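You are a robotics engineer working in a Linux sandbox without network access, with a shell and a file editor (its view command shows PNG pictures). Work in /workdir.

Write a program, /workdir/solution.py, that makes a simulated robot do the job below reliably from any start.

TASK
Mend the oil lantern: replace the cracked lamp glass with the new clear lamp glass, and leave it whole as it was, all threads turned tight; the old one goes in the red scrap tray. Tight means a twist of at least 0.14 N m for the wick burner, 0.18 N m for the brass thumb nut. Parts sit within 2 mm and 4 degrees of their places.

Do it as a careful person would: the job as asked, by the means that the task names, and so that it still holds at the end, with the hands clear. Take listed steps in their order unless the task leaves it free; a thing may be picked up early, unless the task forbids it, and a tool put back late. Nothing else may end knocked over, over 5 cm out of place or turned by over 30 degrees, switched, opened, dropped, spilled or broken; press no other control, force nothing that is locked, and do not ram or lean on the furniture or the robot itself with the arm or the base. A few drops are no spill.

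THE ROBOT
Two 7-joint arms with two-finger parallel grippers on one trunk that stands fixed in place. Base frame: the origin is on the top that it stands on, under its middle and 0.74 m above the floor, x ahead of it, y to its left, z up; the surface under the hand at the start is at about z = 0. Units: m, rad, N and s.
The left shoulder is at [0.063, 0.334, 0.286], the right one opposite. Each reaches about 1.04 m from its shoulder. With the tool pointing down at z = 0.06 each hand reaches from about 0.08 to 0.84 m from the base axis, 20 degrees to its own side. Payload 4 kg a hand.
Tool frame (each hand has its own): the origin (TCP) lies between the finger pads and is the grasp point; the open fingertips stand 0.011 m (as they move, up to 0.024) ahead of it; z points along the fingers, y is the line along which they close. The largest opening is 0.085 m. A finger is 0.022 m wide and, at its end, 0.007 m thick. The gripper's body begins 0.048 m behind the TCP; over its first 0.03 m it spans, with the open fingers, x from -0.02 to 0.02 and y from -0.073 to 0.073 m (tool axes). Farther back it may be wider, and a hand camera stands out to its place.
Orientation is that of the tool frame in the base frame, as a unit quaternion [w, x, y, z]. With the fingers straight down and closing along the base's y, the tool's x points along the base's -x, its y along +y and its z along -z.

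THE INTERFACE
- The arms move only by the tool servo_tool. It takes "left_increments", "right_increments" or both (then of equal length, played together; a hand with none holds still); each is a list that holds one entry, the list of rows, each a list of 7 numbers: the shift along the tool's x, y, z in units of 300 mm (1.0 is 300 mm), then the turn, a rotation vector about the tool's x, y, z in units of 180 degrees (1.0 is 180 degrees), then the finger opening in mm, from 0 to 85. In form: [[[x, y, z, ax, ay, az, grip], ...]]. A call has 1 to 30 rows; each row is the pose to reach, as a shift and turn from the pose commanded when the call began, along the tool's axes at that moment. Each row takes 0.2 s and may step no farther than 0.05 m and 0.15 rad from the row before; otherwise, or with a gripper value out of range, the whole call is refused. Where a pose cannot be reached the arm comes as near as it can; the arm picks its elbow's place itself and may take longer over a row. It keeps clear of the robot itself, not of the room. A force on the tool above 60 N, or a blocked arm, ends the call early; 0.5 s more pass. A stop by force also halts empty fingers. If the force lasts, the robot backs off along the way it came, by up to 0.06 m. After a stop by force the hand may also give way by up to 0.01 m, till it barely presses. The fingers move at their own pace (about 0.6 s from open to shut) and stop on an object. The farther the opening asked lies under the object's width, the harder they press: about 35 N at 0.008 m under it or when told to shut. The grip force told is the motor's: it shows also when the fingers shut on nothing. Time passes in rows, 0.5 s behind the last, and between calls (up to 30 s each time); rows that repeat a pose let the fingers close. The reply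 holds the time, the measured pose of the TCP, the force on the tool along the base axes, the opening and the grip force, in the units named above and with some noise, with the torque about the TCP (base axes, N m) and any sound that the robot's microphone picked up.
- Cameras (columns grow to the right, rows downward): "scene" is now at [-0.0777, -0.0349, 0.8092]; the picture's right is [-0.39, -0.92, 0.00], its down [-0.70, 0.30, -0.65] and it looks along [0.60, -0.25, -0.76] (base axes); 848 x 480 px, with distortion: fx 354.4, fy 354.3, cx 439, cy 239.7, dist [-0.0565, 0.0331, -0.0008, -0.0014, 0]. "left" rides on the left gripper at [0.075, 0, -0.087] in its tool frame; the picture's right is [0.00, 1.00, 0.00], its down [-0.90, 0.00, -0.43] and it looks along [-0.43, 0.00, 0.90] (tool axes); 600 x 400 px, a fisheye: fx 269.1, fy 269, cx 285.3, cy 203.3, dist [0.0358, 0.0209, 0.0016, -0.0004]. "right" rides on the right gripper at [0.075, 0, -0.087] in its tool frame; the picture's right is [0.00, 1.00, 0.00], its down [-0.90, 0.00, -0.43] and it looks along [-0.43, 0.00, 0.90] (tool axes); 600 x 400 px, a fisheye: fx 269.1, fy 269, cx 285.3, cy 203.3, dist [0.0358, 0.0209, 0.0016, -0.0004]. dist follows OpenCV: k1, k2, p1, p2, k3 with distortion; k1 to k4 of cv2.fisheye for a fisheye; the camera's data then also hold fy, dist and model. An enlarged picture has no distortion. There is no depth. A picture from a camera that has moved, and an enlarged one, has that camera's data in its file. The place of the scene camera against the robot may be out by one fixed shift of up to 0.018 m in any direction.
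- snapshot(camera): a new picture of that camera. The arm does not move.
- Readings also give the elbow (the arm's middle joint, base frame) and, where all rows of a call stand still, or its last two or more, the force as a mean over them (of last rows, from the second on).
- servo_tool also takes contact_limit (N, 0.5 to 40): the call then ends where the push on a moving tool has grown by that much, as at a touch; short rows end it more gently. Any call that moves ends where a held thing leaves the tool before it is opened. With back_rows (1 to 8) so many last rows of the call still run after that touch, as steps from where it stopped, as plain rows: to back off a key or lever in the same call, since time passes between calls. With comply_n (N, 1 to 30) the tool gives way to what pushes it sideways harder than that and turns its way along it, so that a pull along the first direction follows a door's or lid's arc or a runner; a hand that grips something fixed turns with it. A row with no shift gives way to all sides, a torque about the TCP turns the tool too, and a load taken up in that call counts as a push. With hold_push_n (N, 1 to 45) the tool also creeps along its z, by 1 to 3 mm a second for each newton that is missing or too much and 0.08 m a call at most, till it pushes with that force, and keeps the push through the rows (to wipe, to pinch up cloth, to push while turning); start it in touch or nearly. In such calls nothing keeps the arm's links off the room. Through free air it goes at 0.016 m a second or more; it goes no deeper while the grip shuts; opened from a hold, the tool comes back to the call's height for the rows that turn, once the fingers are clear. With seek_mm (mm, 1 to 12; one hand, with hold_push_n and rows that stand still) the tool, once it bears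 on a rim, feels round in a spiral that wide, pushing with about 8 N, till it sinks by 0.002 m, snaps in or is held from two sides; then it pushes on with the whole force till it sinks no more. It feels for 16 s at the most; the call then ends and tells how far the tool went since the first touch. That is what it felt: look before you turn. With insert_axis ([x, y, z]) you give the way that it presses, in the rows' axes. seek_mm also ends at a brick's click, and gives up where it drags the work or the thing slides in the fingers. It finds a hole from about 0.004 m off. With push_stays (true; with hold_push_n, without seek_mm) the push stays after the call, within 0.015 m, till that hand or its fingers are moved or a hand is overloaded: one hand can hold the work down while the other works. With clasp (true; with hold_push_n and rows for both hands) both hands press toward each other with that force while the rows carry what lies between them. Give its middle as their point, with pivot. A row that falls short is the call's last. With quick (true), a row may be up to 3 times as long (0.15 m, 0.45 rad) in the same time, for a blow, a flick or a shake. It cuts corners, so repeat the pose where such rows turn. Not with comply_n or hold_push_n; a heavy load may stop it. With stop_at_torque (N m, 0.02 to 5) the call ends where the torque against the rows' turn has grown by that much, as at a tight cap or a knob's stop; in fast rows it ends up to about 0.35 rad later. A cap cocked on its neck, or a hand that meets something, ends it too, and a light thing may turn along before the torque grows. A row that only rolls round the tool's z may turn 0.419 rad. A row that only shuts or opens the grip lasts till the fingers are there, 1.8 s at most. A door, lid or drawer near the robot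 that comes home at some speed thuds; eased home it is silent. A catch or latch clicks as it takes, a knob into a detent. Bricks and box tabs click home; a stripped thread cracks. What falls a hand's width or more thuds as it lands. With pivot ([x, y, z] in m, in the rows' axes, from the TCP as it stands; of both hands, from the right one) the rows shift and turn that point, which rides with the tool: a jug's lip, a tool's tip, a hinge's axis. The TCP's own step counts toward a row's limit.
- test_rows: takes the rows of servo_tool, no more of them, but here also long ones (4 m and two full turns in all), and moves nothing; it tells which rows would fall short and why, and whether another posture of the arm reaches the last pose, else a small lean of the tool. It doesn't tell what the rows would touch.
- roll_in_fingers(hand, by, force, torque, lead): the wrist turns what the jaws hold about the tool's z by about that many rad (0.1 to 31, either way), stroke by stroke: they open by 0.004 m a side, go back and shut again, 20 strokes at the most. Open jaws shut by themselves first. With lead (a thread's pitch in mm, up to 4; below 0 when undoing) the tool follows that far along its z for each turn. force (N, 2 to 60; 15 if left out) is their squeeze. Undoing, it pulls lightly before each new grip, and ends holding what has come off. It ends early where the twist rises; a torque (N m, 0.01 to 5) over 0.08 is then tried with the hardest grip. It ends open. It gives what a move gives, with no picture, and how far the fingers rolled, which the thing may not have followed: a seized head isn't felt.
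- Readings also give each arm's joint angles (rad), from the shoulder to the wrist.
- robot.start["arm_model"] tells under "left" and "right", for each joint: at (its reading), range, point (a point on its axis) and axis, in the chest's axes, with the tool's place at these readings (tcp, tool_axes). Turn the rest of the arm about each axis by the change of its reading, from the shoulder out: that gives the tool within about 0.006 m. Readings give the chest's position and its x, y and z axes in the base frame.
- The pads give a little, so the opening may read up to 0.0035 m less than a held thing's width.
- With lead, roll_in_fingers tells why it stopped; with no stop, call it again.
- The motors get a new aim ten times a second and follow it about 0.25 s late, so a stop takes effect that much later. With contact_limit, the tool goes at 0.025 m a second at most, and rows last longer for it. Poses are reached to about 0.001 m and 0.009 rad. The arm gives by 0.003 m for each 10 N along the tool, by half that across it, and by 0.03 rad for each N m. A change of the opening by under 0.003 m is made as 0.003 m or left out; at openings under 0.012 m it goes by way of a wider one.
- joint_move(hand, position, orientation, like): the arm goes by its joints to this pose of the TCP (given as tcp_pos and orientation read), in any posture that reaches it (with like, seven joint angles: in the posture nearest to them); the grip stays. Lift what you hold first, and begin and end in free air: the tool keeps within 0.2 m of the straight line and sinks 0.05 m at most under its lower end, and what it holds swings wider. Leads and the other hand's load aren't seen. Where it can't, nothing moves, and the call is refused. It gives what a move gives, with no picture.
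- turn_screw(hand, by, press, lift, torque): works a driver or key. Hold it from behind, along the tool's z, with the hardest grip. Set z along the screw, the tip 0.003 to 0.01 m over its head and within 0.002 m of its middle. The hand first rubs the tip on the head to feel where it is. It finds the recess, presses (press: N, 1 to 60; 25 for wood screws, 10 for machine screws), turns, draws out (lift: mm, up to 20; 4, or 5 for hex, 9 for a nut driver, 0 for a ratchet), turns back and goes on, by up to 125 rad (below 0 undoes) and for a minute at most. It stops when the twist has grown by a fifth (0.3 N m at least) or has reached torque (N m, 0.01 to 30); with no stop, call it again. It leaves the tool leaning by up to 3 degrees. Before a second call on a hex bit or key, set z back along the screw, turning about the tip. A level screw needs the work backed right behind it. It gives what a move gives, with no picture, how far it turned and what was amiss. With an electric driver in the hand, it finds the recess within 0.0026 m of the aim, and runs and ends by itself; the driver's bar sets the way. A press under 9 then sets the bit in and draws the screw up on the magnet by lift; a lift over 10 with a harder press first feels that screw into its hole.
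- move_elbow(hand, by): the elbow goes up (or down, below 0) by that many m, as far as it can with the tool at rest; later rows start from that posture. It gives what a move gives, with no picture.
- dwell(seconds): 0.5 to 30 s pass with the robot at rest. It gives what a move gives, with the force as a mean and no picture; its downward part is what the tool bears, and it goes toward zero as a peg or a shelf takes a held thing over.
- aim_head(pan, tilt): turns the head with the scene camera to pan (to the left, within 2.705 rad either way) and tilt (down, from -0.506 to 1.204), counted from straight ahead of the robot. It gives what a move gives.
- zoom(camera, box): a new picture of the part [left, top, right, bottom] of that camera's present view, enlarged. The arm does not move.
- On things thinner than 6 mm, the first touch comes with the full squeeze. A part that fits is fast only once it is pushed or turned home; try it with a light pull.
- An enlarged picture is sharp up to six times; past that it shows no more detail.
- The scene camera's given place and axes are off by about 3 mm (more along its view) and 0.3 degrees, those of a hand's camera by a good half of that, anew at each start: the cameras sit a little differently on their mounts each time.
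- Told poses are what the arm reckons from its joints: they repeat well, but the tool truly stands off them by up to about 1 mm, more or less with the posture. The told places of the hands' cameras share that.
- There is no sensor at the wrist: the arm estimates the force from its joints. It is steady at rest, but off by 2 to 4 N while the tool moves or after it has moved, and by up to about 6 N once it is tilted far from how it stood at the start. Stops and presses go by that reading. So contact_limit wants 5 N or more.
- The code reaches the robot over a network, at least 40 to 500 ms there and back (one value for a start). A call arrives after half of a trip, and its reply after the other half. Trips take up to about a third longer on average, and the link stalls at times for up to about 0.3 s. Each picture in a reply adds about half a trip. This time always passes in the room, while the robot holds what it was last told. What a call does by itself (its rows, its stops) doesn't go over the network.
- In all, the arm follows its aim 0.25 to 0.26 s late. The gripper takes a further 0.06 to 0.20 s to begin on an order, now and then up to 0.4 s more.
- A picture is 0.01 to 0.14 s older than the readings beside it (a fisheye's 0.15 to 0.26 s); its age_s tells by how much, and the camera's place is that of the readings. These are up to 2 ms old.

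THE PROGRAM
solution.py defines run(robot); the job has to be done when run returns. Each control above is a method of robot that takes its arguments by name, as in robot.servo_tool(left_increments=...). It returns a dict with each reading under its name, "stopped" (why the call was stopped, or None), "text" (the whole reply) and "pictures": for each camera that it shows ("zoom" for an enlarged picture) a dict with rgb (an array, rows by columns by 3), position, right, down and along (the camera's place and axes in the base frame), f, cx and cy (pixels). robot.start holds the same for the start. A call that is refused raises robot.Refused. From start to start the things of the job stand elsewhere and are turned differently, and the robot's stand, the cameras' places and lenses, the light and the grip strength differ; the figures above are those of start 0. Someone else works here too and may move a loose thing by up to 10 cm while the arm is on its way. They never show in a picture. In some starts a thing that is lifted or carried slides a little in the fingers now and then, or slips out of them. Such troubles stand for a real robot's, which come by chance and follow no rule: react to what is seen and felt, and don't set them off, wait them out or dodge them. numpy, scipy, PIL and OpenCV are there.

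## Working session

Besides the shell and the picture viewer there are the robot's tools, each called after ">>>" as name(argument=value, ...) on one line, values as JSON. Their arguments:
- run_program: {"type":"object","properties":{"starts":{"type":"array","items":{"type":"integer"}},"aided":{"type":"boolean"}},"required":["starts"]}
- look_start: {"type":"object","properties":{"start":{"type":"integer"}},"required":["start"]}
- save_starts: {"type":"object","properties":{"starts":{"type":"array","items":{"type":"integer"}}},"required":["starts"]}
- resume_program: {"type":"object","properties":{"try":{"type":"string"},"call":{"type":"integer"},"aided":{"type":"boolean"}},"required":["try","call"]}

Start 0 reads:
time_s: 0.0
left_tcp_pos: [0.5433, 0.0037, 0.3365]
left_orientation: [0.001, -0.002, 1.0, 0.0]
left_ft_force: [0.0, 0.0, 0.0]
left_moment: [0.0, 0.0, 0.0]
left_opening: 0.0852
left_grip_force: 0.0
left_joint angles: [0.586, 0.7, -0.016, 0.75, 0.01, 1.691, 2.541]
left_elbow: [0.289, 0.1851, 0.608]
right_tcp_pos: [0.3339, -0.3166, 0.393]
right_orientation: [0.0, 0.002, 1.0, 0.001]
right_ft_force: [0.1, 0.0, -0.1]
right_moment: [0.01, 0.03, 0.0]
right_opening: 0.0852
right_grip_force: 0.1
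right_joint angles: [1.806, -0.555, 1.012, 1.698, 0.471, 1.742, 2.354]
right_elbow: [0.119, -0.5389, 0.6457]
chest position: [-0.0001, -0.0, 0.2858]
chest axes: [[1.0, 0.0002, 0.0], [-0.0002, 1.0, 0.0], [0.0, 0.0, 1.0]]
head pan, tilt: [-0.401, 0.86]
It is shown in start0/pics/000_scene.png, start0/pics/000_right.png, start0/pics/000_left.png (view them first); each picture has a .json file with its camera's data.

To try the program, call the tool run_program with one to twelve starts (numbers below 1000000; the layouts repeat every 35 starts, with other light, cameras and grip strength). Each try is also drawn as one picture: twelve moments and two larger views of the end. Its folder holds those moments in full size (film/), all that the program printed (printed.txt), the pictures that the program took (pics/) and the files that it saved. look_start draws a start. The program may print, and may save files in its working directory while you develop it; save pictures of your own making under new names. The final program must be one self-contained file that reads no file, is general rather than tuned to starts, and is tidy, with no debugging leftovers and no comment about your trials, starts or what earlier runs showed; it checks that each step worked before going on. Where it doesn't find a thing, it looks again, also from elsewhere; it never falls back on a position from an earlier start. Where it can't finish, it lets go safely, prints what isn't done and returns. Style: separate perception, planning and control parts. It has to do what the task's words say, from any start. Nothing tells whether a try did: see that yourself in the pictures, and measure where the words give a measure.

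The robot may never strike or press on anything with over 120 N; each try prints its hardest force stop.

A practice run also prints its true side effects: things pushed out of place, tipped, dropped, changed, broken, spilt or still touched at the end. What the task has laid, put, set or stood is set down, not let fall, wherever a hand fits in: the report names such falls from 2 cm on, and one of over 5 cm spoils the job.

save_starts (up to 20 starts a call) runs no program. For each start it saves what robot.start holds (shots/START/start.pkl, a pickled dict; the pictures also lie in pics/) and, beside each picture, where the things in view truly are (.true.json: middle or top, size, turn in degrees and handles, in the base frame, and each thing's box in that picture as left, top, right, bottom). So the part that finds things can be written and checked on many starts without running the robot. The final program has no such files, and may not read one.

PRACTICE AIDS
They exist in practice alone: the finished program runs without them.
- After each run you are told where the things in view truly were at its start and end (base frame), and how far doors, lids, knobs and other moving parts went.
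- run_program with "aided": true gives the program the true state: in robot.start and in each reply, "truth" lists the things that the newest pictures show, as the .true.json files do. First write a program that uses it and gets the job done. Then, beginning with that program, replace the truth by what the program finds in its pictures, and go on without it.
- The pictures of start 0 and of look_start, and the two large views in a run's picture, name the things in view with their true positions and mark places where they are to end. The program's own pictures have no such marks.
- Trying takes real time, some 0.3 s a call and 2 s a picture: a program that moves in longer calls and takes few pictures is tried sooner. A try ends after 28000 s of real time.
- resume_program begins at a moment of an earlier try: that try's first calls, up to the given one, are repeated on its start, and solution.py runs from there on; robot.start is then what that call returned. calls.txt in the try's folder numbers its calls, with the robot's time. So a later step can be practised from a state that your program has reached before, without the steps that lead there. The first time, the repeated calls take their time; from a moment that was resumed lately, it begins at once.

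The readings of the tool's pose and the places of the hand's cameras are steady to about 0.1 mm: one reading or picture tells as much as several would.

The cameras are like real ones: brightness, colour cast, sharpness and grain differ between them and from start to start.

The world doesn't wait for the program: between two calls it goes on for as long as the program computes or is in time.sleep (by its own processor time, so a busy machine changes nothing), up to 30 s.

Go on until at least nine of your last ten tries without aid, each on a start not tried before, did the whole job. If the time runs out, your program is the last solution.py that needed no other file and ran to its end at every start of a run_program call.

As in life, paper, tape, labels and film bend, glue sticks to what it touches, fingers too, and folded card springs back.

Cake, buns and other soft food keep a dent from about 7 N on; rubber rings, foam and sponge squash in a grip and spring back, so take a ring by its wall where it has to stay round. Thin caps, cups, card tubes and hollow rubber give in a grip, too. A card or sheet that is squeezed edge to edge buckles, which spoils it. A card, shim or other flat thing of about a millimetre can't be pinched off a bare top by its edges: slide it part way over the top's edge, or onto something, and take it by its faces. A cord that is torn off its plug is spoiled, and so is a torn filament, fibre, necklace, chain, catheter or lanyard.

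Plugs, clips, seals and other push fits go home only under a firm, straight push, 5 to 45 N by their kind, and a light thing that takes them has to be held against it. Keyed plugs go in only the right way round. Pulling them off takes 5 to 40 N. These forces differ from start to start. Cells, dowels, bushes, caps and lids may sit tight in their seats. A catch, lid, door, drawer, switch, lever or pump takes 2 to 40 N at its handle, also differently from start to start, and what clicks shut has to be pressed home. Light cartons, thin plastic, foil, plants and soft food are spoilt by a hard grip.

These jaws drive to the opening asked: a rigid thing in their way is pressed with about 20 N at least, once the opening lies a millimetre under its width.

```bash
cd /workdir; ls -laR . | head -50; cat start0/pics/*.json; nproc; free -g; python3 -c "import cv2, scipy, numpy; print(cv2.__version__, scipy.__version__, numpy.__version__)"
```

```text
.:
total 16
drwxr-xr-x  4 agent agent 4096 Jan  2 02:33 .
drwxr-xr-x 22 root  root  4096 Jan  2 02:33 ..
drwxr-xr-x  2 agent agent 4096 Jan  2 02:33 pics
drwxr-xr-x  3 agent agent 4096 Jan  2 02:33 start0

./pics:
total 8
drwxr-xr-x 2 agent agent 4096 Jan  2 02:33 .
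drwxr-xr-x 4 agent agent 4096 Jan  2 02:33 ..

./start0:
total 12
drwxr-xr-x 3 agent agent 4096 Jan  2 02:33 .
drwxr-xr-x 4 agent agent 4096 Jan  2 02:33 ..
drwxr-xr-x 2 agent agent 4096 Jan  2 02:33 pics

./start0/pics:
total 1324
drwxr-xr-x 2 agent agent   4096 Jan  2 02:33 .
drwxr-xr-x 3 agent agent   4096 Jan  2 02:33 ..
-rw-r--r-- 1 agent agent    270 Jan  1  1970 000_left.json
-rw-r--r-- 1 agent agent 390527 Jan  1  1970 000_left.png
-rw-r--r-- 1 agent agent    273 Jan  1  1970 000_right.json
-rw-r--r-- 1 agent agent 352081 Jan  1  1970 000_right.png
-rw-r--r-- 1 agent agent    281 Jan  1  1970 000_scene.json
-rw-r--r-- 1 agent agent 586987 Jan  1  1970 000_scene.png
{"position": [0.4682, 0.0029, 0.4234], "right": [-0.0035, 1.0, -0.0007], "down": [0.9023, 0.0035, 0.431], "along": [0.431, 0.0009, -0.9023], "f": 269.1, "cx": 285.3, "cy": 203.3, "fy": 269.0, "dist": [0.0358, 0.0209, 0.0016, -0.0004], "model": "fisheye", "age_s": 0.201}{"position": [0.2571, -0.3166, 0.4803], "right": [0.0026, 1.0, 0.0009], "down": [0.9029, -0.0028, 0.4299], "along": [0.4299, -0.0003, -0.9029], "f": 269.1, "cx": 285.3, "cy": 203.3, "fy": 269.0, "dist": [0.0358, 0.0209, 0.0016, -0.0004], "model": "fisheye", "age_s": 0.169}{"position": [-0.0777, -0.0349, 0.8092], "right": [-0.3898, -0.9209, 0.0], "down": [-0.6984, 0.2957, -0.6518], "along": [0.6002, -0.2541, -0.7584], "f": 354.4, "cx": 439.0, "cy": 239.7, "fy": 354.3, "dist": [-0.0565, 0.0331, -0.0008, -0.0014, 0], "model": "radial", "age_s": 0.033}2
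               total        used        free      shared  buff/cache   available
Mem:               3           0           3           0           0           3
Swap:              0           0           0
4.12.0 1.16.1 2.3.5
```

View /workdir/start0/pics/000_scene.png

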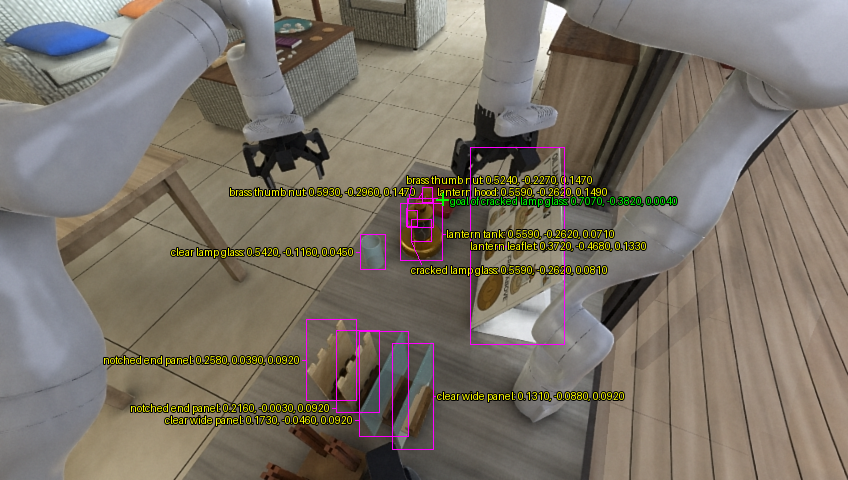

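View /workdir/start0/pics/000_right.png

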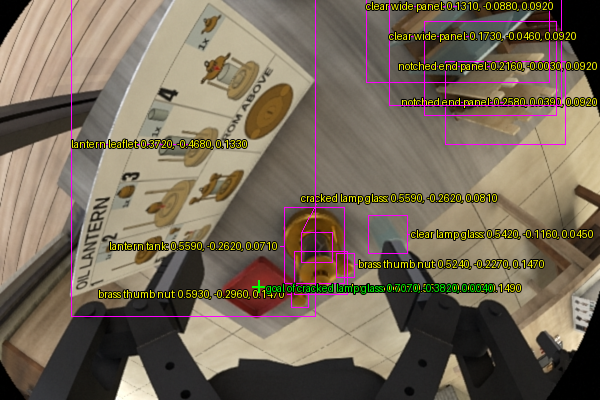

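View /workdir/start0/pics/000_left.png

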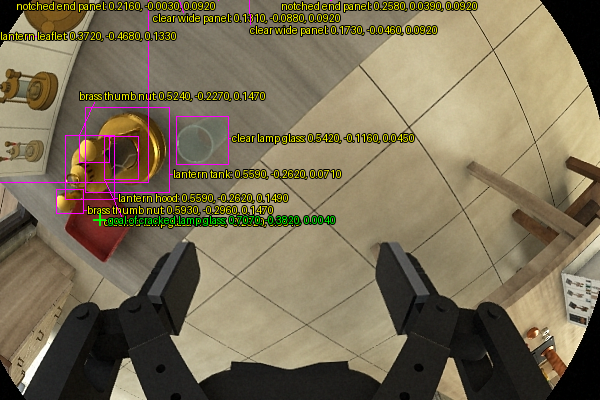

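>>> save_starts(starts=[0,1,2,3,4,5,6,7,8,9,10,11,12,13,14,15,16,17,18,19])

```text
shots/0: start.pkl, pics/000_scene.true.json, pics/000_right.true.json, pics/000_left.true.json
shots/1: start.pkl, pics/000_scene.true.json, pics/000_right.true.json, pics/000_left.true.json
shots/2: start.pkl, pics/000_scene.true.json, pics/000_right.true.json, pics/000_left.true.json
shots/3: start.pkl, pics/000_scene.true.json, pics/000_right.true.json, pics/000_left.true.json
shots/4: start.pkl, pics/000_scene.true.json, pics/000_right.true.json, pics/000_left.true.json
shots/5: start.pkl, pics/000_scene.true.json, pics/000_right.true.json, pics/000_left.true.json
shots/6: start.pkl, pics/000_scene.true.json, pics/000_right.true.json, pics/000_left.true.json
shots/7: start.pkl, pics/000_scene.true.json, pics/000_right.true.json, pics/000_left.true.json
shots/8: start.pkl, pics/000_scene.true.json, pics/000_right.true.json, pics/000_left.true.json
shots/9: start.pkl, pics/000_scene.true.json, pics/000_right.true.json, pics/000_left.true.json
shots/10: start.pkl, pics/000_scene.true.json, pics/000_right.true.json, pics/000_left.true.json
shots/11: start.pkl, pics/000_scene.true.json, pics/000_right.true.json, pics/000_left.true.json
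shots/12: start.pkl, pics/000_scene.true.json, pics/000_right.true.json, pics/000_left.true.json
start 13: the simulator could not run this start; take another
shots/14: start.pkl, pics/000_scene.true.json, pics/000_right.true.json, pics/000_left.true.json
shots/15: start.pkl, pics/000_scene.true.json, pics/000_right.true.json, pics/000_left.true.json
shots/16: start.pkl, pics/000_scene.true.json, pics/000_right.true.json, pics/000_left.true.json
shots/17: start.pkl, pics/000_scene.true.json, pics/000_right.true.json, pics/000_left.true.json
shots/18: start.pkl, pics/000_scene.true.json, pics/000_right.true.json, pics/000_left.true.json
shots/19: start.pkl, pics/000_scene.true.json, pics/000_right.true.json, pics/000_left.true.json
```

>>> look_start(start=1)

```text
time_s: 0.0
left_tcp_pos: [0.5433, 0.0088, 0.3497]
left_orientation: [0.0, 0.0, 1.0, 0.0]
left_ft_force: [-0.1, -0.3, 0.1]
left_moment: [0.04, -0.08, -0.01]
left_opening: 0.0851
left_grip_force: 0.1
left_joint angles: [0.565, 0.698, -0.051, 0.71, 0.033, 1.731, 2.541]
left_elbow: [0.291, 0.1901, 0.6079]
right_tcp_pos: [0.4051, -0.4788, 0.3505]
right_orientation: [0.0, 0.0, 1.0, 0.0]
right_ft_force: [0.0, 0.0, 0.1]
right_moment: [0.0, 0.0, 0.0]
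right_opening: 0.0851
right_grip_force: 0.0
right_joint angles: [0.133, 0.164, 0.656, 1.569, -0.099, 1.443, -2.613]
right_elbow: [0.1332, -0.3268, 0.7]
chest position: [0.0001, 0.0001, 0.2859]
chest axes: [[1.0, 0.0002, 0.0], [-0.0002, 1.0, 0.0], [0.0, 0.0, 1.0]]
head pan, tilt: [-0.244, 0.871]
pictures: runs/002_start1/pics/000_scene.png, runs/002_start1/pics/000_right.png, runs/002_start1/pics/000_left.png
```

```bash
cd /workdir; ls shots/0 shots/0/pics; cat shots/0/pics/000_scene.true.json; echo; cat shots/0/pics/000_right.true.json; python3 -c "
import pickle
s=pickle.load(open('shots/0/start.pkl','rb'))
for k,v in s.items():
    if k!='pictures': print(k, v)
    else:
        for c,p in v.items(): print(c, {a:(b if a!='rgb' else b.shape) for a,b in p.items()})
"
```

```text
shots/0:
pics
start.pkl

shots/0/pics:
000_left.json
000_left.png
000_left.true.json
000_right.json
000_right.png
000_right.true.json
000_scene.json
000_scene.png
000_scene.true.json
{"time_s": 0.0, "things": [{"name": "clear lamp glass", "centre": [0.542, -0.116, 0.045], "size": [0.052, 0.051, 0.09], "yaw": 154.0, "tilt": 0, "foot_top_z": [0.0, 0.09], "box": [360, 234, 385, 269]}, {"name": "lantern hood", "centre": [0.559, -0.262, 0.149], "size": [0.116, 0.068, 0.058], "yaw": 135.0, "tilt": 0, "foot_top_z": [0.12, 0.178], "box": [407, 198, 433, 227]}, {"name": "brass thumb nut", "centre": [0.593, -0.296, 0.147], "size": [0.026, 0.026, 0.036], "yaw": 135.0, "tilt": 0, "foot_top_z": [0.129, 0.165], "box": [422, 187, 432, 202]}, {"name": "brass thumb nut", "centre": [0.524, -0.227, 0.147], "size": [0.026, 0.026, 0.036], "yaw": 135.0, "tilt": 0, "foot_top_z": [0.129, 0.165], "box": [406, 210, 417, 226]}, {"name": "cracked lamp glass", "centre": [0.559, -0.262, 0.081], "size": [0.052, 0.051, 0.09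], "yaw": 135.0, "tilt": 0, "foot_top_z": [0.036, 0.126], "box": [411, 219, 431, 241]}, {"name": "red scrap tray", "top": [0.707, -0.382, 0.004], "size": [0.14, 0.11], "yaw": 135.0}, {"name": "lantern leaflet", "centre": [0.372, -0.468, 0.133], "size": [0.42, 0.193, 0.265], "yaw": 145.0, "tilt": 0, "foot_top_z": [0.0, 0.265], "box": [470, 147, 564, 344]}, {"name": "notched end panel", "centre": [0.258, 0.039, 0.092], "size": [0.11, 0.004, 0.168], "yaw": 135.0, "tilt": 0, "foot_top_z": [0.008, 0.176], "box": [306, 319, 356, 400]}, {"name": "notched end panel", "centre": [0.216, -0.003, 0.092], "size": [0.11, 0.004, 0.168], "yaw": 135.0, "tilt": 0, "foot_top_z": [0.008, 0.176], "box": [336, 330, 379, 412]}, {"name": "lantern tank", "centre": [0.559, -0.262, 0.071], "size": [0.122, 0.122, 0.142], "yaw": 135.0, "tilt": 0, "foot_top_z": [0.0, 0.142], "box": [400, 203, 442, 260]}, {"name": "clear wide panel", "centre": [0.131, -0.088, 0.092], "size": [0.16, 0.004, 0.168], "yaw": 135.0, "tilt": 0, "foot_top_z": [0.008, 0.176], "box": [392, 343, 433, 449]}, {"name": "clear wide panel", "centre": [0.173, -0.046, 0.092], "size": [0.16, 0.004, 0.168], "yaw": 135.0, "tilt": 0, "foot_top_z": [0.008, 0.176], "box": [359, 331, 408, 436]}]}
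{"time_s": 0.0, "things": [{"name": "clear lamp glass", "centre": [0.542, -0.116, 0.045], "size": [0.052, 0.051, 0.09], "yaw": 154.0, "tilt": 0, "foot_top_z": [0.0, 0.09], "box": [368, 215, 407, 253]}, {"name": "lantern hood", "centre": [0.559, -0.262, 0.149], "size": [0.116, 0.068, 0.058], "yaw": 135.0, "tilt": 0, "foot_top_z": [0.12, 0.178], "box": [294, 251, 347, 294]}, {"name": "brass thumb nut", "centre": [0.593, -0.296, 0.147], "size": [0.026, 0.026, 0.036], "yaw": 135.0, "tilt": 0, "foot_top_z": [0.129, 0.165], "box": [291, 285, 308, 307]}, {"name": "brass thumb nut", "centre": [0.524, -0.227, 0.147], "size": [0.026, 0.026, 0.036], "yaw": 135.0, "tilt": 0, "foot_top_z": [0.129, 0.165], "box": [336, 253, 354, 277]}, {"name": "cracked lamp glass", "centre": [0.559, -0.262, 0.081], "size": [0.052, 0.051, 0.09], "yaw": 135.0, "tilt": 0, "foot_top_z": [0.036, 0.126], "box": [301, 232, 332, 262]}, {"name": "red scrap tray", "top": [0.707, -0.382, 0.004], "size": [0.14, 0.11], "yaw": 135.0}, {"name": "lantern leaflet", "centre": [0.372, -0.468, 0.133], "size": [0.42, 0.193, 0.265], "yaw": 145.0, "tilt": 0, "foot_top_z": [0.0, 0.265], "box": [71, -31, 315, 316]}, {"name": "notched end panel", "centre": [0.258, 0.039, 0.092], "size": [0.11, 0.004, 0.168], "yaw": 135.0, "tilt": 0, "foot_top_z": [0.008, 0.176], "box": [445, 61, 565, 144]}, {"name": "notched end panel", "centre": [0.216, -0.003, 0.092], "size": [0.11, 0.004, 0.168], "yaw": 135.0, "tilt": 0, "foot_top_z": [0.008, 0.176], "box": [424, 21, 556, 115]}, {"name": "lantern tank", "centre": [0.559, -0.262, 0.071], "size": [0.122, 0.122, 0.142], "yaw": 135.0, "tilt": 0, "foot_top_z": [0.0, 0.142], "box": [284, 207, 344, 283]}, {"name": "clear wide panel", "centre": [0.131, -0.088, 0.092], "size": [0.16, 0.004, 0.168],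 "yaw": 135.0, "tilt": 0, "foot_top_z": [0.008, 0.176], "box": [366, -72, 549, 82]}, {"name": "clear wide panel", "centre": [0.173, -0.046, 0.092], "size": [0.16, 0.004, 0.168], "yaw": 135.0, "tilt": 0, "foot_top_z": [0.008, 0.176], "box": [389, -35, 561, 105]}]}stopped None
text time_s: 0.0
left_tcp_pos: [0.5433, 0.0037, 0.3365]
left_orientation: [0.001, -0.002, 1.0, 0.0]
left_ft_force: [0.0, 0.0, 0.0]
left_moment: [0.0, 0.0, 0.0]
left_opening: 0.0852
left_grip_force: 0.0
left_joint angles: [0.586, 0.7, -0.016, 0.75, 0.01, 1.691, 2.541]
left_elbow: [0.289, 0.1851, 0.608]
right_tcp_pos: [0.3339, -0.3166, 0.393]
right_orientation: [0.0, 0.002, 1.0, 0.001]
right_ft_force: [0.1, 0.0, -0.1]
right_moment: [0.01, 0.03, 0.0]
right_opening: 0.0852
right_grip_force: 0.1
right_joint angles: [1.806, -0.555, 1.012, 1.698, 0.471, 1.742, 2.354]
right_elbow: [0.119, -0.5389, 0.6457]
chest position: [-0.0001, -0.0, 0.2858]
chest axes: [[1.0, 0.0002, 0.0], [-0.0002, 1.0, 0.0], [0.0, 0.0, 1.0]]
head pan, tilt: [-0.401, 0.86]
time_s 0.0
left_tcp_pos [0.5433, 0.0037, 0.3365]
left_orientation [0.001, -0.002, 1.0, 0.0]
left_ft_force [0.0, 0.0, 0.0]
left_moment [0.0, 0.0, 0.0]
left_opening 0.0852
left_grip_force 0.0
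left_joint angles [0.586, 0.7, -0.016, 0.75, 0.01, 1.691, 2.541]
left_elbow [0.289, 0.1851, 0.608]
right_tcp_pos [0.3339, -0.3166, 0.393]
right_orientation [0.0, 0.002, 1.0, 0.001]
right_ft_force [0.1, 0.0, -0.1]
right_moment [0.01, 0.03, 0.0]
right_opening 0.0852
right_grip_force 0.1
right_joint angles [1.806, -0.555, 1.012, 1.698, 0.471, 1.742, 2.354]
right_elbow [0.119, -0.5389, 0.6457]
chest position [-0.0001, -0.0, 0.2858]
chest axes [[1.0, 0.0002, 0.0], [-0.0002, 1.0, 0.0], [0.0, 0.0, 1.0]]
head pan, tilt [-0.401, 0.86]
scene {'position': array([-0.0777, -0.0349,  0.8092]), 'right': array([-0.3898, -0.9209,  0.    ]), 'down': array([-0.6984,  0.2957, -0.6518]), 'along': array([ 0.6002, -0.2541, -0.7584]), 'f': 354.4, 'cx': 439.0, 'cy': 239.7, 'fy': 354.3, 'dist': array([-0.0565,  0.0331, -0.0008, -0.0014,  0.    ]), 'model': 'radial', 'age_s': 0.033, 'rgb': (480, 848, 3)}
right {'position': array([ 0.2571, -0.3166,  0.4803]), 'right': array([2.6e-03, 1.0e+00, 9.0e-04]), 'down': array([ 0.9029, -0.0028,  0.4299]), 'along': array([ 4.299e-01, -3.000e-04, -9.029e-01]), 'f': 269.1, 'cx': 285.3, 'cy': 203.3, 'fy': 269.0, 'dist': array([ 0.0358,  0.0209,  0.0016, -0.0004]), 'model': 'fisheye', 'age_s': 0.169, 'rgb': (400, 600, 3)}
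left {'position': array([0.4682, 0.0029, 0.4234]), 'right': array([-3.5e-03,  1.0e+00, -7.0e-04]), 'down': array([0.9023, 0.0035, 0.431 ]), 'along': array([ 4.310e-01,  9.000e-04, -9.023e-01]), 'f': 269.1, 'cx': 285.3, 'cy': 203.3, 'fy': 269.0, 'dist': array([ 0.0358,  0.0209,  0.0016, -0.0004]), 'model': 'fisheye', 'age_s': 0.201, 'rgb': (400, 600, 3)}
arm_model {'left': {'at': [0.58573, 0.69918, -0.01641, 0.75032, 0.01082, 1.69087, 2.5419], 'range': [[-3.05433, 3.05433], [-2.19911, 2.19911], [-3.05433, 3.05433], [0.03491, 2.53073], [-3.05433, 3.05433], [-2.04204, 2.04204], [-3.05433, 3.05433]], 'point': [[0.06, 0.33, -0.1283], [0.063, 0.3345, 0.0], [0.1793, 0.2649, 0.1611], [0.2886, 0.1848, 0.3221], [0.4561, 0.0632, 0.3474], [0.5429, 0.004, 0.3603], [0.543, 0.0037, 0.1928]], 'axis': [[0.0, 0.0, -1.0], [0.5528, 0.8333, 0.0], [0.5363, -0.3558, 0.7654], [0.5633, 0.8262, -0.0106], [0.8209, -0.5581, 0.121], [0.5622, 0.827, 0.0001], [0.001, -0.0006, -1.0]], 'slides': [False, False, False, False, False, False, False], 'tcp': [0.5432, 0.0036, 0.0508], 'tool_axes': [[-1.0, -0.0027, -0.001], [-0.0027, 1.0, -0.0006], [0.001, -0.0006, -1.0]]}, 'right': {'at': [1.80572, -0.55589, 1.01177, 1.69751, 0.47054, 1.74114, 2.35497], 'range': [[-3.05433, 3.05433], [-2.19911, 2.19911], [-3.05433, 3.05433], [0.03491, 2.53073], [-3.05433, 3.05433], [-2.04204, 2.04204], [-3.05433, 3.05433]], 'point': [[0.06, -0.33, -0.1283], [0.0652, -0.3287, 0.0], [0.0973, -0.4352, 0.1787], [0.1187, -0.5395, 0.3603], [0.2599, -0.3909, 0.3986], [0.3338, -0.3172, 0.4167], [0.3337, -0.3169, 0.2492]], 'axis': [[0.0, 0.0, 1.0], [-0.9725, -0.2327, 0.0], [-0.1228, 0.5132, -0.8494], [-0.6834, 0.577, 0.4474], [-0.6984, -0.6952, -0.1703], [-0.7056, 0.7086, 0.0008], [0.0, -0.0011, 1.0]], 'slides': [False, False, False, False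, False, False, False], 'tcp': [0.3337, -0.3167, 0.1072], 'tool_axes': [[-1.0, 0.0034, 0.0], [0.0034, 1.0, 0.0011], [0.0, 0.0011, -1.0]]}}
```

>>> save_starts(starts=[20,21,22,23,24,25,26,27,28,29,30,31,32,33,34,48])

```text
shots/20: start.pkl, pics/000_scene.true.json, pics/000_right.true.json, pics/000_left.true.json
shots/21: start.pkl, pics/000_scene.true.json, pics/000_right.true.json, pics/000_left.true.json
shots/22: start.pkl, pics/000_scene.true.json, pics/000_right.true.json, pics/000_left.true.json
shots/23: start.pkl, pics/000_scene.true.json, pics/000_right.true.json, pics/000_left.true.json
shots/24: start.pkl, pics/000_scene.true.json, pics/000_right.true.json, pics/000_left.true.json
shots/25: start.pkl, pics/000_scene.true.json, pics/000_right.true.json, pics/000_left.true.json
shots/26: start.pkl, pics/000_scene.true.json, pics/000_right.true.json, pics/000_left.true.json
shots/27: start.pkl, pics/000_scene.true.json, pics/000_right.true.json, pics/000_left.true.json
shots/28: start.pkl, pics/000_scene.true.json, pics/000_right.true.json, pics/000_left.true.json
shots/29: start.pkl, pics/000_scene.true.json, pics/000_right.true.json, pics/000_left.true.json
shots/30: start.pkl, pics/000_scene.true.json, pics/000_right.true.json, pics/000_left.true.json
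shots/31: start.pkl, pics/000_scene.true.json, pics/000_right.true.json, pics/000_left.true.json
shots/32: start.pkl, pics/000_scene.true.json, pics/000_right.true.json, pics/000_left.true.json
shots/33: start.pkl, pics/000_scene.true.json, pics/000_right.true.json, pics/000_left.true.json
shots/34: start.pkl, pics/000_scene.true.json, pics/000_right.true.json, pics/000_left.true.json
start 48: the simulator could not run this start; take another
```

View /workdir/runs/002_start1/pics/000_scene.png

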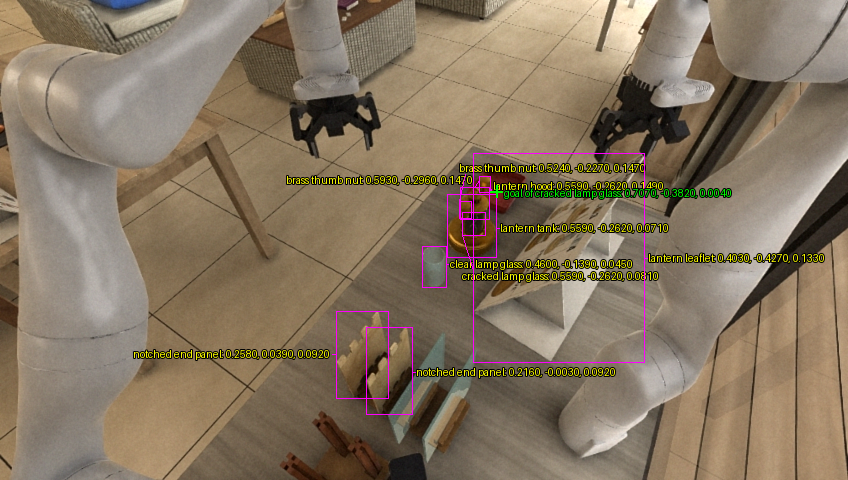

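```bash
cd /workdir; cat > tab.py <<'E'
import json,glob,pickle,os
for s in sorted(int(x) for x in os.listdir('shots')):
    T={}
    for c in ['scene','left','right']:
        for t in json.load(open(f'shots/{s}/pics/000_{c}.true.json'))['things']:
            T[(t['name'],tuple(t.get('centre',t.get('top'))))]=t
    st=pickle.load(open(f'shots/{s}/start.pkl','rb'))
    print('==',s, st['left_tcp_pos'], st['right_tcp_pos'], st['chest position'], st['head pan, tilt'])
    for k in sorted(T):
        t=T[k]
        print('   ',k[0],k[1],t['size'],t['yaw'])
E
python3 tab.py | head -150
```

```text
== 0 [0.5433, 0.0037, 0.3365] [0.3339, -0.3166, 0.393] [-0.0001, -0.0, 0.2858] [-0.401, 0.86]
    brass thumb nut (0.524, -0.227, 0.147) [0.026, 0.026, 0.036] 135.0
    brass thumb nut (0.593, -0.296, 0.147) [0.026, 0.026, 0.036] 135.0
    clear lamp glass (0.542, -0.116, 0.045) [0.052, 0.051, 0.09] 154.0
    clear wide panel (0.131, -0.088, 0.092) [0.16, 0.004, 0.168] 135.0
    clear wide panel (0.173, -0.046, 0.092) [0.16, 0.004, 0.168] 135.0
    cracked lamp glass (0.559, -0.262, 0.081) [0.052, 0.051, 0.09] 135.0
    lantern hood (0.559, -0.262, 0.149) [0.116, 0.068, 0.058] 135.0
    lantern leaflet (0.372, -0.468, 0.133) [0.42, 0.193, 0.265] 145.0
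    lantern tank (0.559, -0.262, 0.071) [0.122, 0.122, 0.142] 135.0
    notched end panel (0.216, -0.003, 0.092) [0.11, 0.004, 0.168] 135.0
    notched end panel (0.258, 0.039, 0.092) [0.11, 0.004, 0.168] 135.0
    red scrap tray (0.707, -0.382, 0.004) [0.14, 0.11] 135.0
== 1 [0.5433, 0.0088, 0.3497] [0.4051, -0.4788, 0.3505] [0.0001, 0.0001, 0.2859] [-0.244, 0.871]
    brass thumb nut (0.524, -0.227, 0.147) [0.026, 0.026, 0.036] 135.0
    brass thumb nut (0.593, -0.296, 0.147) [0.026, 0.026, 0.036] 135.0
    clear lamp glass (0.46, -0.139, 0.045) [0.052, 0.051, 0.09] 23.0
    cracked lamp glass (0.559, -0.262, 0.081) [0.052, 0.051, 0.09] 135.0
    lantern hood (0.559, -0.262, 0.149) [0.116, 0.068, 0.058] 135.0
    lantern leaflet (0.403, -0.427, 0.133) [0.42, 0.193, 0.265] 129.0
    lantern tank (0.559, -0.262, 0.071) [0.122, 0.122, 0.142] 135.0
    notched end panel (0.216, -0.003, 0.092) [0.11, 0.004, 0.168] 135.0
    notched end panel (0.258, 0.039, 0.092) [0.11, 0.004, 0.168] 135.0
    red scrap tray (0.707, -0.382, 0.004) [0.14, 0.11] 135.0
== 2 [0.4588, 0.0332, 0.3666] [0.3023, -0.3464, 0.4191] [-0.0, -0.0001, 0.2857] [-0.637, 0.967]
    brass thumb nut (0.524, -0.227, 0.147) [0.026, 0.026, 0.036] 135.0
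    brass thumb nut (0.593, -0.296, 0.147) [0.026, 0.026, 0.036] 135.0
    clear lamp glass (0.493, -0.099, 0.045) [0.052, 0.051, 0.09] -176.0
    clear wide panel (0.131, -0.088, 0.092) [0.16, 0.004, 0.168] 135.0
    clear wide panel (0.173, -0.046, 0.092) [0.16, 0.004, 0.168] 135.0
    cracked lamp glass (0.559, -0.262, 0.081) [0.052, 0.051, 0.09] 135.0
    grooved post (0.127, 0.103, 0.104) [0.02, 0.02, 0.195] 135.0
    lantern hood (0.559, -0.262, 0.149) [0.116, 0.068, 0.058] 135.0
    lantern leaflet (0.455, -0.485, 0.133) [0.42, 0.193, 0.265] 119.0
    notched end panel (0.216, -0.003, 0.092) [0.11, 0.004, 0.168] 135.0
    notched end panel (0.258, 0.039, 0.092) [0.11, 0.004, 0.168] 135.0
    red scrap tray (0.707, -0.382, 0.004) [0.14, 0.11] 135.0
== 3 [0.4592, 0.0268, 0.3759] [0.405, -0.5219, 0.3725] [-0.0001, 0.0001, 0.2858] [-0.29, 0.859]
    brass thumb nut (0.524, -0.227, 0.147) [0.026, 0.026, 0.036] 135.0
    brass thumb nut (0.593, -0.296, 0.147) [0.026, 0.026, 0.036] 135.0
    clear lamp glass (0.501, -0.084, 0.045) [0.052, 0.051, 0.09] -12.0
    clear wide panel (0.131, -0.088, 0.092) [0.16, 0.004, 0.168] 135.0
    clear wide panel (0.173, -0.046, 0.092) [0.16, 0.004, 0.168] 135.0
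    cracked lamp glass (0.559, -0.262, 0.081) [0.052, 0.051, 0.09] 135.0
    grooved post (0.127, 0.103, 0.104) [0.02, 0.02, 0.195] 135.0
    lantern hood (0.559, -0.262, 0.149) [0.116, 0.068, 0.058] 135.0
    lantern leaflet (0.43, -0.524, 0.133) [0.42, 0.193, 0.265] 143.0
    notched end panel (0.216, -0.003, 0.092) [0.11, 0.004, 0.168] 135.0
    notched end panel (0.258, 0.039, 0.092) [0.11, 0.004, 0.168] 135.0
    red scrap tray (0.707, -0.382, 0.004) [0.14, 0.11] 135.0
== 4 [0.5437, 0.008, 0.3216] [0.4484, -0.5097, 0.3329] [0.0001, -0.0, 0.2859] [-0.103, 0.874]
    brass thumb nut (0.524, -0.227, 0.147) [0.026, 0.026, 0.036] 135.0
    brass thumb nut (0.593, -0.296, 0.147) [0.026, 0.026, 0.036] 135.0
    clear lamp glass (0.505, -0.131, 0.045) [0.052, 0.051, 0.09] 158.0
    clear wide panel (0.173, -0.046, 0.092) [0.16, 0.004, 0.168] 135.0
    cracked lamp glass (0.559, -0.262, 0.081) [0.052, 0.051, 0.09] 135.0
    lantern hood (0.559, -0.262, 0.149) [0.116, 0.068, 0.058] 135.0
    lantern leaflet (0.448, -0.511, 0.133) [0.42, 0.193, 0.265] 152.0
    lantern tank (0.559, -0.262, 0.071) [0.122, 0.122, 0.142] 135.0
    notched end panel (0.216, -0.003, 0.092) [0.11, 0.004, 0.168] 135.0
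    notched end panel (0.258, 0.039, 0.092) [0.11, 0.004, 0.168] 135.0
    red scrap tray (0.707, -0.382, 0.004) [0.14, 0.11] 135.0
    red scrap tray (0.707, -0.382, 0.015) [0.15, 0.12, 0.03] 135.0
== 5 [0.5402, -0.0559, 0.3253] [0.3415, -0.3083, 0.4068] [-0.0, 0.0001, 0.2858] [-0.079, 0.922]
    brass thumb nut (0.524, -0.227, 0.147) [0.026, 0.026, 0.036] 135.0
    brass thumb nut (0.593, -0.296, 0.147) [0.026, 0.026, 0.036] 135.0
    clear lamp glass (0.341, -0.047, 0.045) [0.052, 0.051, 0.09] -131.0
    clear wide panel (0.131, -0.088, 0.092) [0.16, 0.004, 0.168] 135.0
    clear wide panel (0.173, -0.046, 0.092) [0.16, 0.004, 0.168] 135.0
    cracked lamp glass (0.559, -0.262, 0.081) [0.052, 0.051, 0.09] 135.0
    lantern hood (0.559, -0.262, 0.149) [0.116, 0.068, 0.058] 135.0
    lantern leaflet (0.465, -0.458, 0.133) [0.42, 0.193, 0.265] 136.0
    lantern tank (0.559, -0.262, 0.071) [0.122, 0.122, 0.142] 135.0
    notched end panel (0.216, -0.003, 0.092) [0.11, 0.004, 0.168] 135.0
    notched end panel (0.258, 0.039, 0.092) [0.11, 0.004, 0.168] 135.0
    red scrap tray (0.707, -0.382, 0.004) [0.14, 0.11] 135.0
== 6 [0.543, -0.0323, 0.3346] [0.3076, -0.3425, 0.4189] [-0.0001, -0.0, 0.2857] [-0.417, 0.857]
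    brass thumb nut (0.524, -0.227, 0.147) [0.026, 0.026, 0.036] 135.0
    brass thumb nut (0.593, -0.296, 0.147) [0.026, 0.026, 0.036] 135.0
    clear lamp glass (0.477, -0.174, 0.045) [0.052, 0.051, 0.09] -89.0
    clear wide panel (0.131, -0.088, 0.092) [0.16, 0.004, 0.168] 135.0
    clear wide panel (0.173, -0.046, 0.092) [0.16, 0.004, 0.168] 135.0
    cracked lamp glass (0.559, -0.262, 0.081) [0.052, 0.051, 0.09] 135.0
    lantern hood (0.559, -0.262, 0.149) [0.116, 0.068, 0.058] 135.0
    lantern leaflet (0.435, -0.441, 0.133) [0.42, 0.193, 0.265] 127.0
    lantern tank (0.559, -0.262, 0.071) [0.122, 0.122, 0.142] 135.0
    notched end panel (0.216, -0.003, 0.092) [0.11, 0.004, 0.168] 135.0
    notched end panel (0.258, 0.039, 0.092) [0.11, 0.004, 0.168] 135.0
    red scrap tray (0.707, -0.382, 0.004) [0.14, 0.11] 135.0
== 7 [0.4597, 0.0118, 0.3958] [0.4135, -0.4712, 0.3942] [0.0, -0.0001, 0.2859] [-0.586, 0.689]
    brass thumb nut (0.524, -0.227, 0.147) [0.026, 0.026, 0.036] 135.0
    brass thumb nut (0.593, -0.296, 0.147) [0.026, 0.026, 0.036] 135.0
    clear lamp glass (0.466, -0.165, 0.045) [0.052, 0.051, 0.09] 121.0
    clear wide panel (0.173, -0.046, 0.092) [0.16, 0.004, 0.168] 135.0
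    cracked lamp glass (0.559, -0.262, 0.081) [0.052, 0.051, 0.09] 135.0
    lantern hood (0.559, -0.262, 0.149) [0.116, 0.068, 0.058] 135.0
    lantern leaflet (0.394, -0.515, 0.133) [0.42, 0.193, 0.265] 126.0
    notched end panel (0.216, -0.004, 0.092) [0.11, 0.004, 0.168] 135.0
    notched end panel (0.258, 0.039, 0.092) [0.11, 0.004, 0.168] 135.0
    red scrap tray (0.707, -0.382, 0.004) [0.14, 0.11] 135.0
== 8 [0.4585, 0.0319, 0.4044] [0.4982, -0.4769, 0.3367] [-0.0001, -0.0002, 0.2856] [-0.286, 0.894]
    brass thumb nut (0.524, -0.227, 0.147) [0.026, 0.026, 0.036] 135.0
    brass thumb nut (0.593, -0.296, 0.147) [0.026, 0.026, 0.036] 135.0
    clear lamp glass (0.4, -0.069, 0.045) [0.052, 0.051, 0.09] 16.0
    clear wide panel (0.173, -0.046, 0.092) [0.16, 0.004, 0.168] 135.0
    cracked lamp glass (0.559, -0.262, 0.081) [0.052, 0.051, 0.09] 135.0
    lantern hood (0.559, -0.262, 0.149) [0.116, 0.068, 0.058] 135.0
    lantern leaflet (0.46, -0.506, 0.133) [0.42, 0.193, 0.265] 143.0
    lantern tank (0.559, -0.262, 0.071) [0.122, 0.122, 0.142] 135.0
    notched end panel (0.216, -0.003, 0.092) [0.11, 0.004, 0.168] 135.0
    notched end panel (0.258, 0.039, 0.092) [0.11, 0.004, 0.168] 135.0
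    red scrap tray (0.707, -0.382, 0.004) [0.14, 0.11] 135.0
    red scrap tray (0.707, -0.382, 0.015) [0.15, 0.12, 0.03] 135.0
== 9 [0.5413, 0.0364, 0.3571] [0.428, -0.5203, 0.3272] [0.0002, -0.0001, 0.2859] [-0.73, 0.698]
    brass thumb nut (0.524, -0.227, 0.147) [0.026, 0.026, 0.036] 135.0
    brass thumb nut (0.593, -0.296, 0.147) [0.026, 0.026, 0.036] 135.0
    clear lamp glass (0.506, -0.126, 0.045) [0.052, 0.051, 0.09] -166.0
    cracked lamp glass (0.559, -0.262, 0.081) [0.052, 0.051, 0.09] 135.0
    lantern hood (0.559, -0.262, 0.149) [0.116, 0.068, 0.058] 135.0
    lantern leaflet (0.443, -0.497, 0.133) [0.42, 0.193, 0.265] 133.0
    lantern tank (0.559, -0.262, 0.071) [0.122, 0.122, 0.142] 135.0
    notched end panel (0.216, -0.003, 0.092) [0.11, 0.004, 0.168] 135.0
    notched end panel (0.258, 0.039, 0.092) [0.11, 0.004, 0.168] 135.0
    red scrap tray (0.707, -0.382, 0.004) [0.14, 0.11] 135.0
    red scrap tray (0.707, -0.382, 0.015) [0.15, 0.12, 0.03] 135.0
== 10 [0.4584, -0.0325, 0.3665] [0.421, -0.4545, 0.4184] [-0.0002, 0.0001, 0.2858] [0.012, 1.018]
    brass thumb nut (0.524, -0.227, 0.147) [0.026, 0.026, 0.036] 135.0
    brass thumb nut (0.593, -0.296, 0.147) [0.026, 0.026, 0.036] 135.0
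    clear lamp glass (0.49, -0.121, 0.045) [0.052, 0.051, 0.09] 91.0
    clear wide panel (0.131, -0.088, 0.092) [0.16, 0.004, 0.168] 135.0
    clear wide panel (0.173, -0.046, 0.092) [0.16, 0.004, 0.168] 135.0
    cracked lamp glass (0.559, -0.262, 0.081) [0.052, 0.051, 0.09] 135.0
    grooved post (0.127, 0.103, 0.104) [0.02, 0.02, 0.195] 135.0
    lantern hood (0.559, -0.262, 0.149) [0.116, 0.068, 0.058] 135.0
    lantern leaflet (0.422, -0.46, 0.133) [0.42, 0.193, 0.265] 149.0
    lantern tank (0.559, -0.262, 0.071) [0.122, 0.122, 0.142] 135.0
    notched end panel (0.216, -0.004, 0.092) [0.11, 0.004, 0.168] 135.0
    notched end panel (0.258, 0.039, 0.092) [0.11, 0.004, 0.168] 135.0
    red scrap tray (0.707, -0.382, 0.004) [0.14, 0.11] 135.0
== 11 [0.4559, -0.0624, 0.363] [0.3862, -0.4802, 0.3808] [-0.0, 0.0001, 0.2857] [-0.646, 0.778]
    brass thumb nut (0.559, -0.262, 0.147) [0.026, 0.026, 0.036] 135.0
    brass thumb nut (0.629, -0.332, 0.147) [0.026, 0.026, 0.036] 135.0
    clear lamp glass (0.516, -0.167, 0.045) [0.052, 0.051, 0.09] -26.0
    clear wide panel (0.166, -0.124, 0.092) [0.16, 0.004, 0.168] 135.0
    clear wide panel (0.209, -0.081, 0.092) [0.16, 0.004, 0.168] 135.0
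    cracked lamp glass (0.594, -0.297, 0.081) [0.052, 0.051, 0.09] 135.0
    grooved post (0.117, 0.022, 0.104) [0.02, 0.02, 0.195] 135.0
    grooved post (0.162, 0.067, 0.104) [0.02, 0.02, 0.195] 135.0
    lantern hood (0.594, -0.297, 0.149) [0.116, 0.068, 0.058] 135.0
    lantern leaflet (0.461, -0.442, 0.133) [0.42, 0.193, 0.265] 133.0Traceback (most recent call last):
  File "/workdir/tab.py", line 8, in <module>
    print('==',s, st['left_tcp_pos'], st['right_tcp_pos'], st['chest position'], st['head pan, tilt'])
    ~~~~~^^^^^^^^^^^^^^^^^^^^^^^^^^^^^^^^^^^^^^^^^^^^^^^^^^^^^^^^^^^^^^^^^^^^^^^^^^^^^^^^^^^^^^^^^^^^^
BrokenPipeError: [Errno 32] Broken pipe
```

```bash
cd /workdir; cat > tab.py <<'E'
import json,glob,pickle,os
names=set()
for s in sorted(int(x) for x in os.listdir('shots')):
    T={}
    for c in ['scene','left','right']:
        for t in json.load(open(f'shots/{s}/pics/000_{c}.true.json'))['things']:
            T[t['name']]=t; names.add((t['name'],tuple(t['size'])))
    st=pickle.load(open(f'shots/{s}/start.pkl','rb'))
    def f(n):
        t=T.get(n)
        if not t: return '-'
        c=t.get('centre',t.get('top'))
        return f"({c[0]:.3f},{c[1]:.3f},{t['yaw']:.0f})"
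    print(s,'hood',f('lantern hood'),'new',f('clear lamp glass'),'leaf',f('lantern leaflet'),'tray',f('red scrap tray'),'pan',f('notched end panel'), 'R',st['right_tcp_pos'],'L',st['left_tcp_pos'])
for n in sorted(names): print(n)
E
python3 tab.py
```

```text
0 hood (0.559,-0.262,135) new (0.542,-0.116,154) leaf (0.372,-0.468,145) tray (0.707,-0.382,135) pan (0.216,-0.003,135) R [0.3339, -0.3166, 0.393] L [0.5433, 0.0037, 0.3365]
1 hood (0.559,-0.262,135) new (0.460,-0.139,23) leaf (0.403,-0.427,129) tray (0.707,-0.382,135) pan (0.216,-0.003,135) R [0.4051, -0.4788, 0.3505] L [0.5433, 0.0088, 0.3497]
2 hood (0.559,-0.262,135) new (0.493,-0.099,-176) leaf (0.455,-0.485,119) tray (0.707,-0.382,135) pan (0.216,-0.003,135) R [0.3023, -0.3464, 0.4191] L [0.4588, 0.0332, 0.3666]
3 hood (0.559,-0.262,135) new (0.501,-0.084,-12) leaf (0.430,-0.524,143) tray (0.707,-0.382,135) pan (0.216,-0.003,135) R [0.405, -0.5219, 0.3725] L [0.4592, 0.0268, 0.3759]
4 hood (0.559,-0.262,135) new (0.505,-0.131,158) leaf (0.448,-0.511,152) tray (0.707,-0.382,135) pan (0.216,-0.003,135) R [0.4484, -0.5097, 0.3329] L [0.5437, 0.008, 0.3216]
5 hood (0.559,-0.262,135) new (0.341,-0.047,-131) leaf (0.465,-0.458,136) tray (0.707,-0.382,135) pan (0.216,-0.003,135) R [0.3415, -0.3083, 0.4068] L [0.5402, -0.0559, 0.3253]
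6 hood (0.559,-0.262,135) new (0.477,-0.174,-89) leaf (0.435,-0.441,127) tray (0.707,-0.382,135) pan (0.216,-0.003,135) R [0.3076, -0.3425, 0.4189] L [0.543, -0.0323, 0.3346]
7 hood (0.559,-0.262,135) new (0.466,-0.165,121) leaf (0.394,-0.515,126) tray (0.707,-0.382,135) pan (0.216,-0.004,135) R [0.4135, -0.4712, 0.3942] L [0.4597, 0.0118, 0.3958]
8 hood (0.559,-0.262,135) new (0.400,-0.069,16) leaf (0.460,-0.506,143) tray (0.707,-0.382,135) pan (0.216,-0.003,135) R [0.4982, -0.4769, 0.3367] L [0.4585, 0.0319, 0.4044]
9 hood (0.559,-0.262,135) new (0.506,-0.126,-166) leaf (0.443,-0.497,133) tray (0.707,-0.382,135) pan (0.216,-0.003,135) R [0.428, -0.5203, 0.3272] L [0.5413, 0.0364, 0.3571]
10 hood (0.559,-0.262,135) new (0.490,-0.121,91) leaf (0.422,-0.460,149) tray (0.707,-0.382,135) pan (0.216,-0.004,135) R [0.421, -0.4545, 0.4184] L [0.4584, -0.0325, 0.3665]
11 hood (0.594,-0.297,135) new (0.516,-0.167,-26) leaf (0.461,-0.442,133) tray (0.742,-0.417,135) pan (0.251,-0.039,135) R [0.3862, -0.4802, 0.3808] L [0.4559, -0.0624, 0.363]
12 hood (0.559,-0.262,135) new (0.430,-0.112,-41) leaf (0.483,-0.477,126) tray (0.707,-0.382,135) pan (0.216,-0.004,135) R [0.423, -0.463, 0.4005] L [0.4592, 0.0108, 0.377]
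14 hood (0.559,-0.262,135) new (0.464,-0.123,84) leaf (0.375,-0.365,129) tray (0.707,-0.382,135) pan (0.216,-0.003,135) R [0.3918, -0.4998, 0.3768] L [0.5429, 0.0287, 0.3186]
15 hood (0.559,-0.262,135) new (0.469,-0.154,-66) leaf (0.373,-0.364,135) tray (0.707,-0.382,135) pan (0.216,-0.003,135) R [0.3687, -0.4512, 0.3358] L [0.5425, -0.033, 0.3206]
16 hood (0.559,-0.262,135) new (0.391,-0.115,11) leaf (0.414,-0.426,136) tray (0.707,-0.382,135) pan (0.216,-0.003,135) R [0.4667, -0.4258, 0.316] L [0.4598, -0.0005, 0.4081]
17 hood (0.559,-0.262,135) new (0.617,-0.159,-179) leaf (0.470,-0.501,140) tray (0.707,-0.382,135) pan (0.216,-0.004,135) R [0.4325, -0.5696, 0.3229] L [0.5419, 0.0387, 0.3233]
18 hood (0.559,-0.262,135) new (0.629,-0.157,-114) leaf (0.360,-0.485,129) tray (0.707,-0.382,135) pan (0.216,-0.003,135) R [0.3591, -0.4527, 0.347] L [0.4594, 0.0171, 0.4105]
19 hood (0.559,-0.262,135) new (0.443,-0.202,130) leaf (0.349,-0.376,130) tray (0.707,-0.382,135) pan (0.216,-0.003,135) R [0.3986, -0.5264, 0.3461] L [0.5414, -0.046, 0.2928]
20 hood (0.559,-0.262,135) new (0.449,-0.098,-107) leaf (0.430,-0.469,119) tray (0.707,-0.382,135) pan (0.216,-0.003,135) R [0.3267, -0.3231, 0.3805] L [0.4597, -0.0002, 0.3818]
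21 hood (0.559,-0.262,135) new (0.474,-0.099,125) leaf (0.453,-0.523,142) tray (0.707,-0.382,135) pan (0.216,-0.003,135) R [0.4742, -0.4413, 0.3506] L [0.4588, 0.0299, 0.4192]
22 hood (0.559,-0.262,135) new (0.499,-0.100,-144) leaf (0.354,-0.365,133) tray (0.707,-0.382,135) pan (0.216,-0.003,135) R [0.4381, -0.573, 0.3273] L [0.4599, -0.0005, 0.3859]
23 hood (0.594,-0.297,135) new (0.541,-0.138,-74) leaf (0.390,-0.466,146) tray (0.742,-0.417,135) pan (0.251,-0.039,135) R [0.4262, -0.4401, 0.3818] L [0.5424, 0.0266, 0.323]
24 hood (0.559,-0.262,135) new (0.421,-0.210,-124) leaf (0.321,-0.340,131) tray (0.707,-0.382,135) pan (0.216,-0.003,135) R [0.3895, -0.5025, 0.3795] L [0.4595, 0.0184, 0.392]
25 hood (0.594,-0.297,135) new (0.432,-0.088,-120) leaf (0.380,-0.478,120) tray (0.742,-0.417,135) pan (0.251,-0.039,135) R [0.3304, -0.3197, 0.3985] L [0.5382, -0.0745, 0.3239]
26 hood (0.559,-0.262,135) new (0.459,-0.143,-11) leaf (0.478,-0.485,136) tray (0.707,-0.382,135) pan (0.216,-0.004,135) R [0.4546, -0.4317, 0.3579] L [0.5397, -0.0651, 0.3242]
27 hood (0.559,-0.262,135) new (0.435,-0.131,98) leaf (0.379,-0.380,141) tray (0.707,-0.382,135) pan (0.216,-0.003,135) R [0.4228, -0.475, 0.3455] L [0.4599, 0.0066, 0.4172]
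28 hood (0.559,-0.262,135) new (0.467,-0.022,70) leaf (0.419,-0.437,127) tray (0.707,-0.382,135) pan (0.216,-0.003,135) R [0.4976, -0.4504, 0.3228] L [0.4584, -0.0375, 0.4165]
29 hood (0.594,-0.297,135) new (0.506,-0.202,-3) leaf (0.488,-0.541,152) tray (0.743,-0.417,135) pan (0.251,-0.039,135) R [0.3482, -0.4689, 0.3871] L [0.4587, -0.033, 0.4078]
30 hood (0.594,-0.297,135) new (0.515,-0.148,75) leaf (0.375,-0.455,120) tray (0.742,-0.417,135) pan (0.251,-0.039,135) R [0.3423, -0.4689, 0.3861] L [0.4594, 0.0171, 0.3876]
31 hood (0.594,-0.297,135) new (0.552,-0.181,-39) leaf (0.433,-0.447,128) tray (0.743,-0.417,135) pan (0.251,-0.039,135) R [0.3692, -0.5068, 0.331] L [0.4568, -0.0542, 0.3981]
32 hood (0.559,-0.262,135) new (0.289,-0.146,64) leaf (0.359,-0.495,140) tray (0.707,-0.382,135) pan (0.216,-0.003,135) R [0.3897, -0.4912, 0.3718] L [0.4601, 0.0151, 0.3811]
33 hood (0.559,-0.262,135) new (0.465,-0.155,-103) leaf (0.379,-0.485,125) tray (0.707,-0.382,135) pan (0.216,-0.003,135) R [0.4184, -0.4947, 0.3487] L [0.4596, 0.01, 0.3643]
34 hood (0.559,-0.262,135) new (0.538,-0.122,177) leaf (0.448,-0.485,126) tray (0.707,-0.382,135) pan (0.216,-0.003,135) R [0.3362, -0.3136, 0.3971] L [0.459, -0.0283, 0.4047]
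('brass thumb nut', (0.026, 0.026, 0.036))
('clear lamp glass', (0.052, 0.051, 0.09))
('clear wide panel', (0.16, 0.004, 0.168))
('cracked lamp glass', (0.052, 0.051, 0.09))
('grooved post', (0.02, 0.02, 0.195))
('lantern hood', (0.116, 0.068, 0.058))
('lantern leaflet', (0.42, 0.193, 0.265))
('lantern tank', (0.122, 0.122, 0.142))
('notched end panel', (0.11, 0.004, 0.168))
('red scrap tray', (0.14, 0.11))
('red scrap tray', (0.15, 0.12, 0.03))
```

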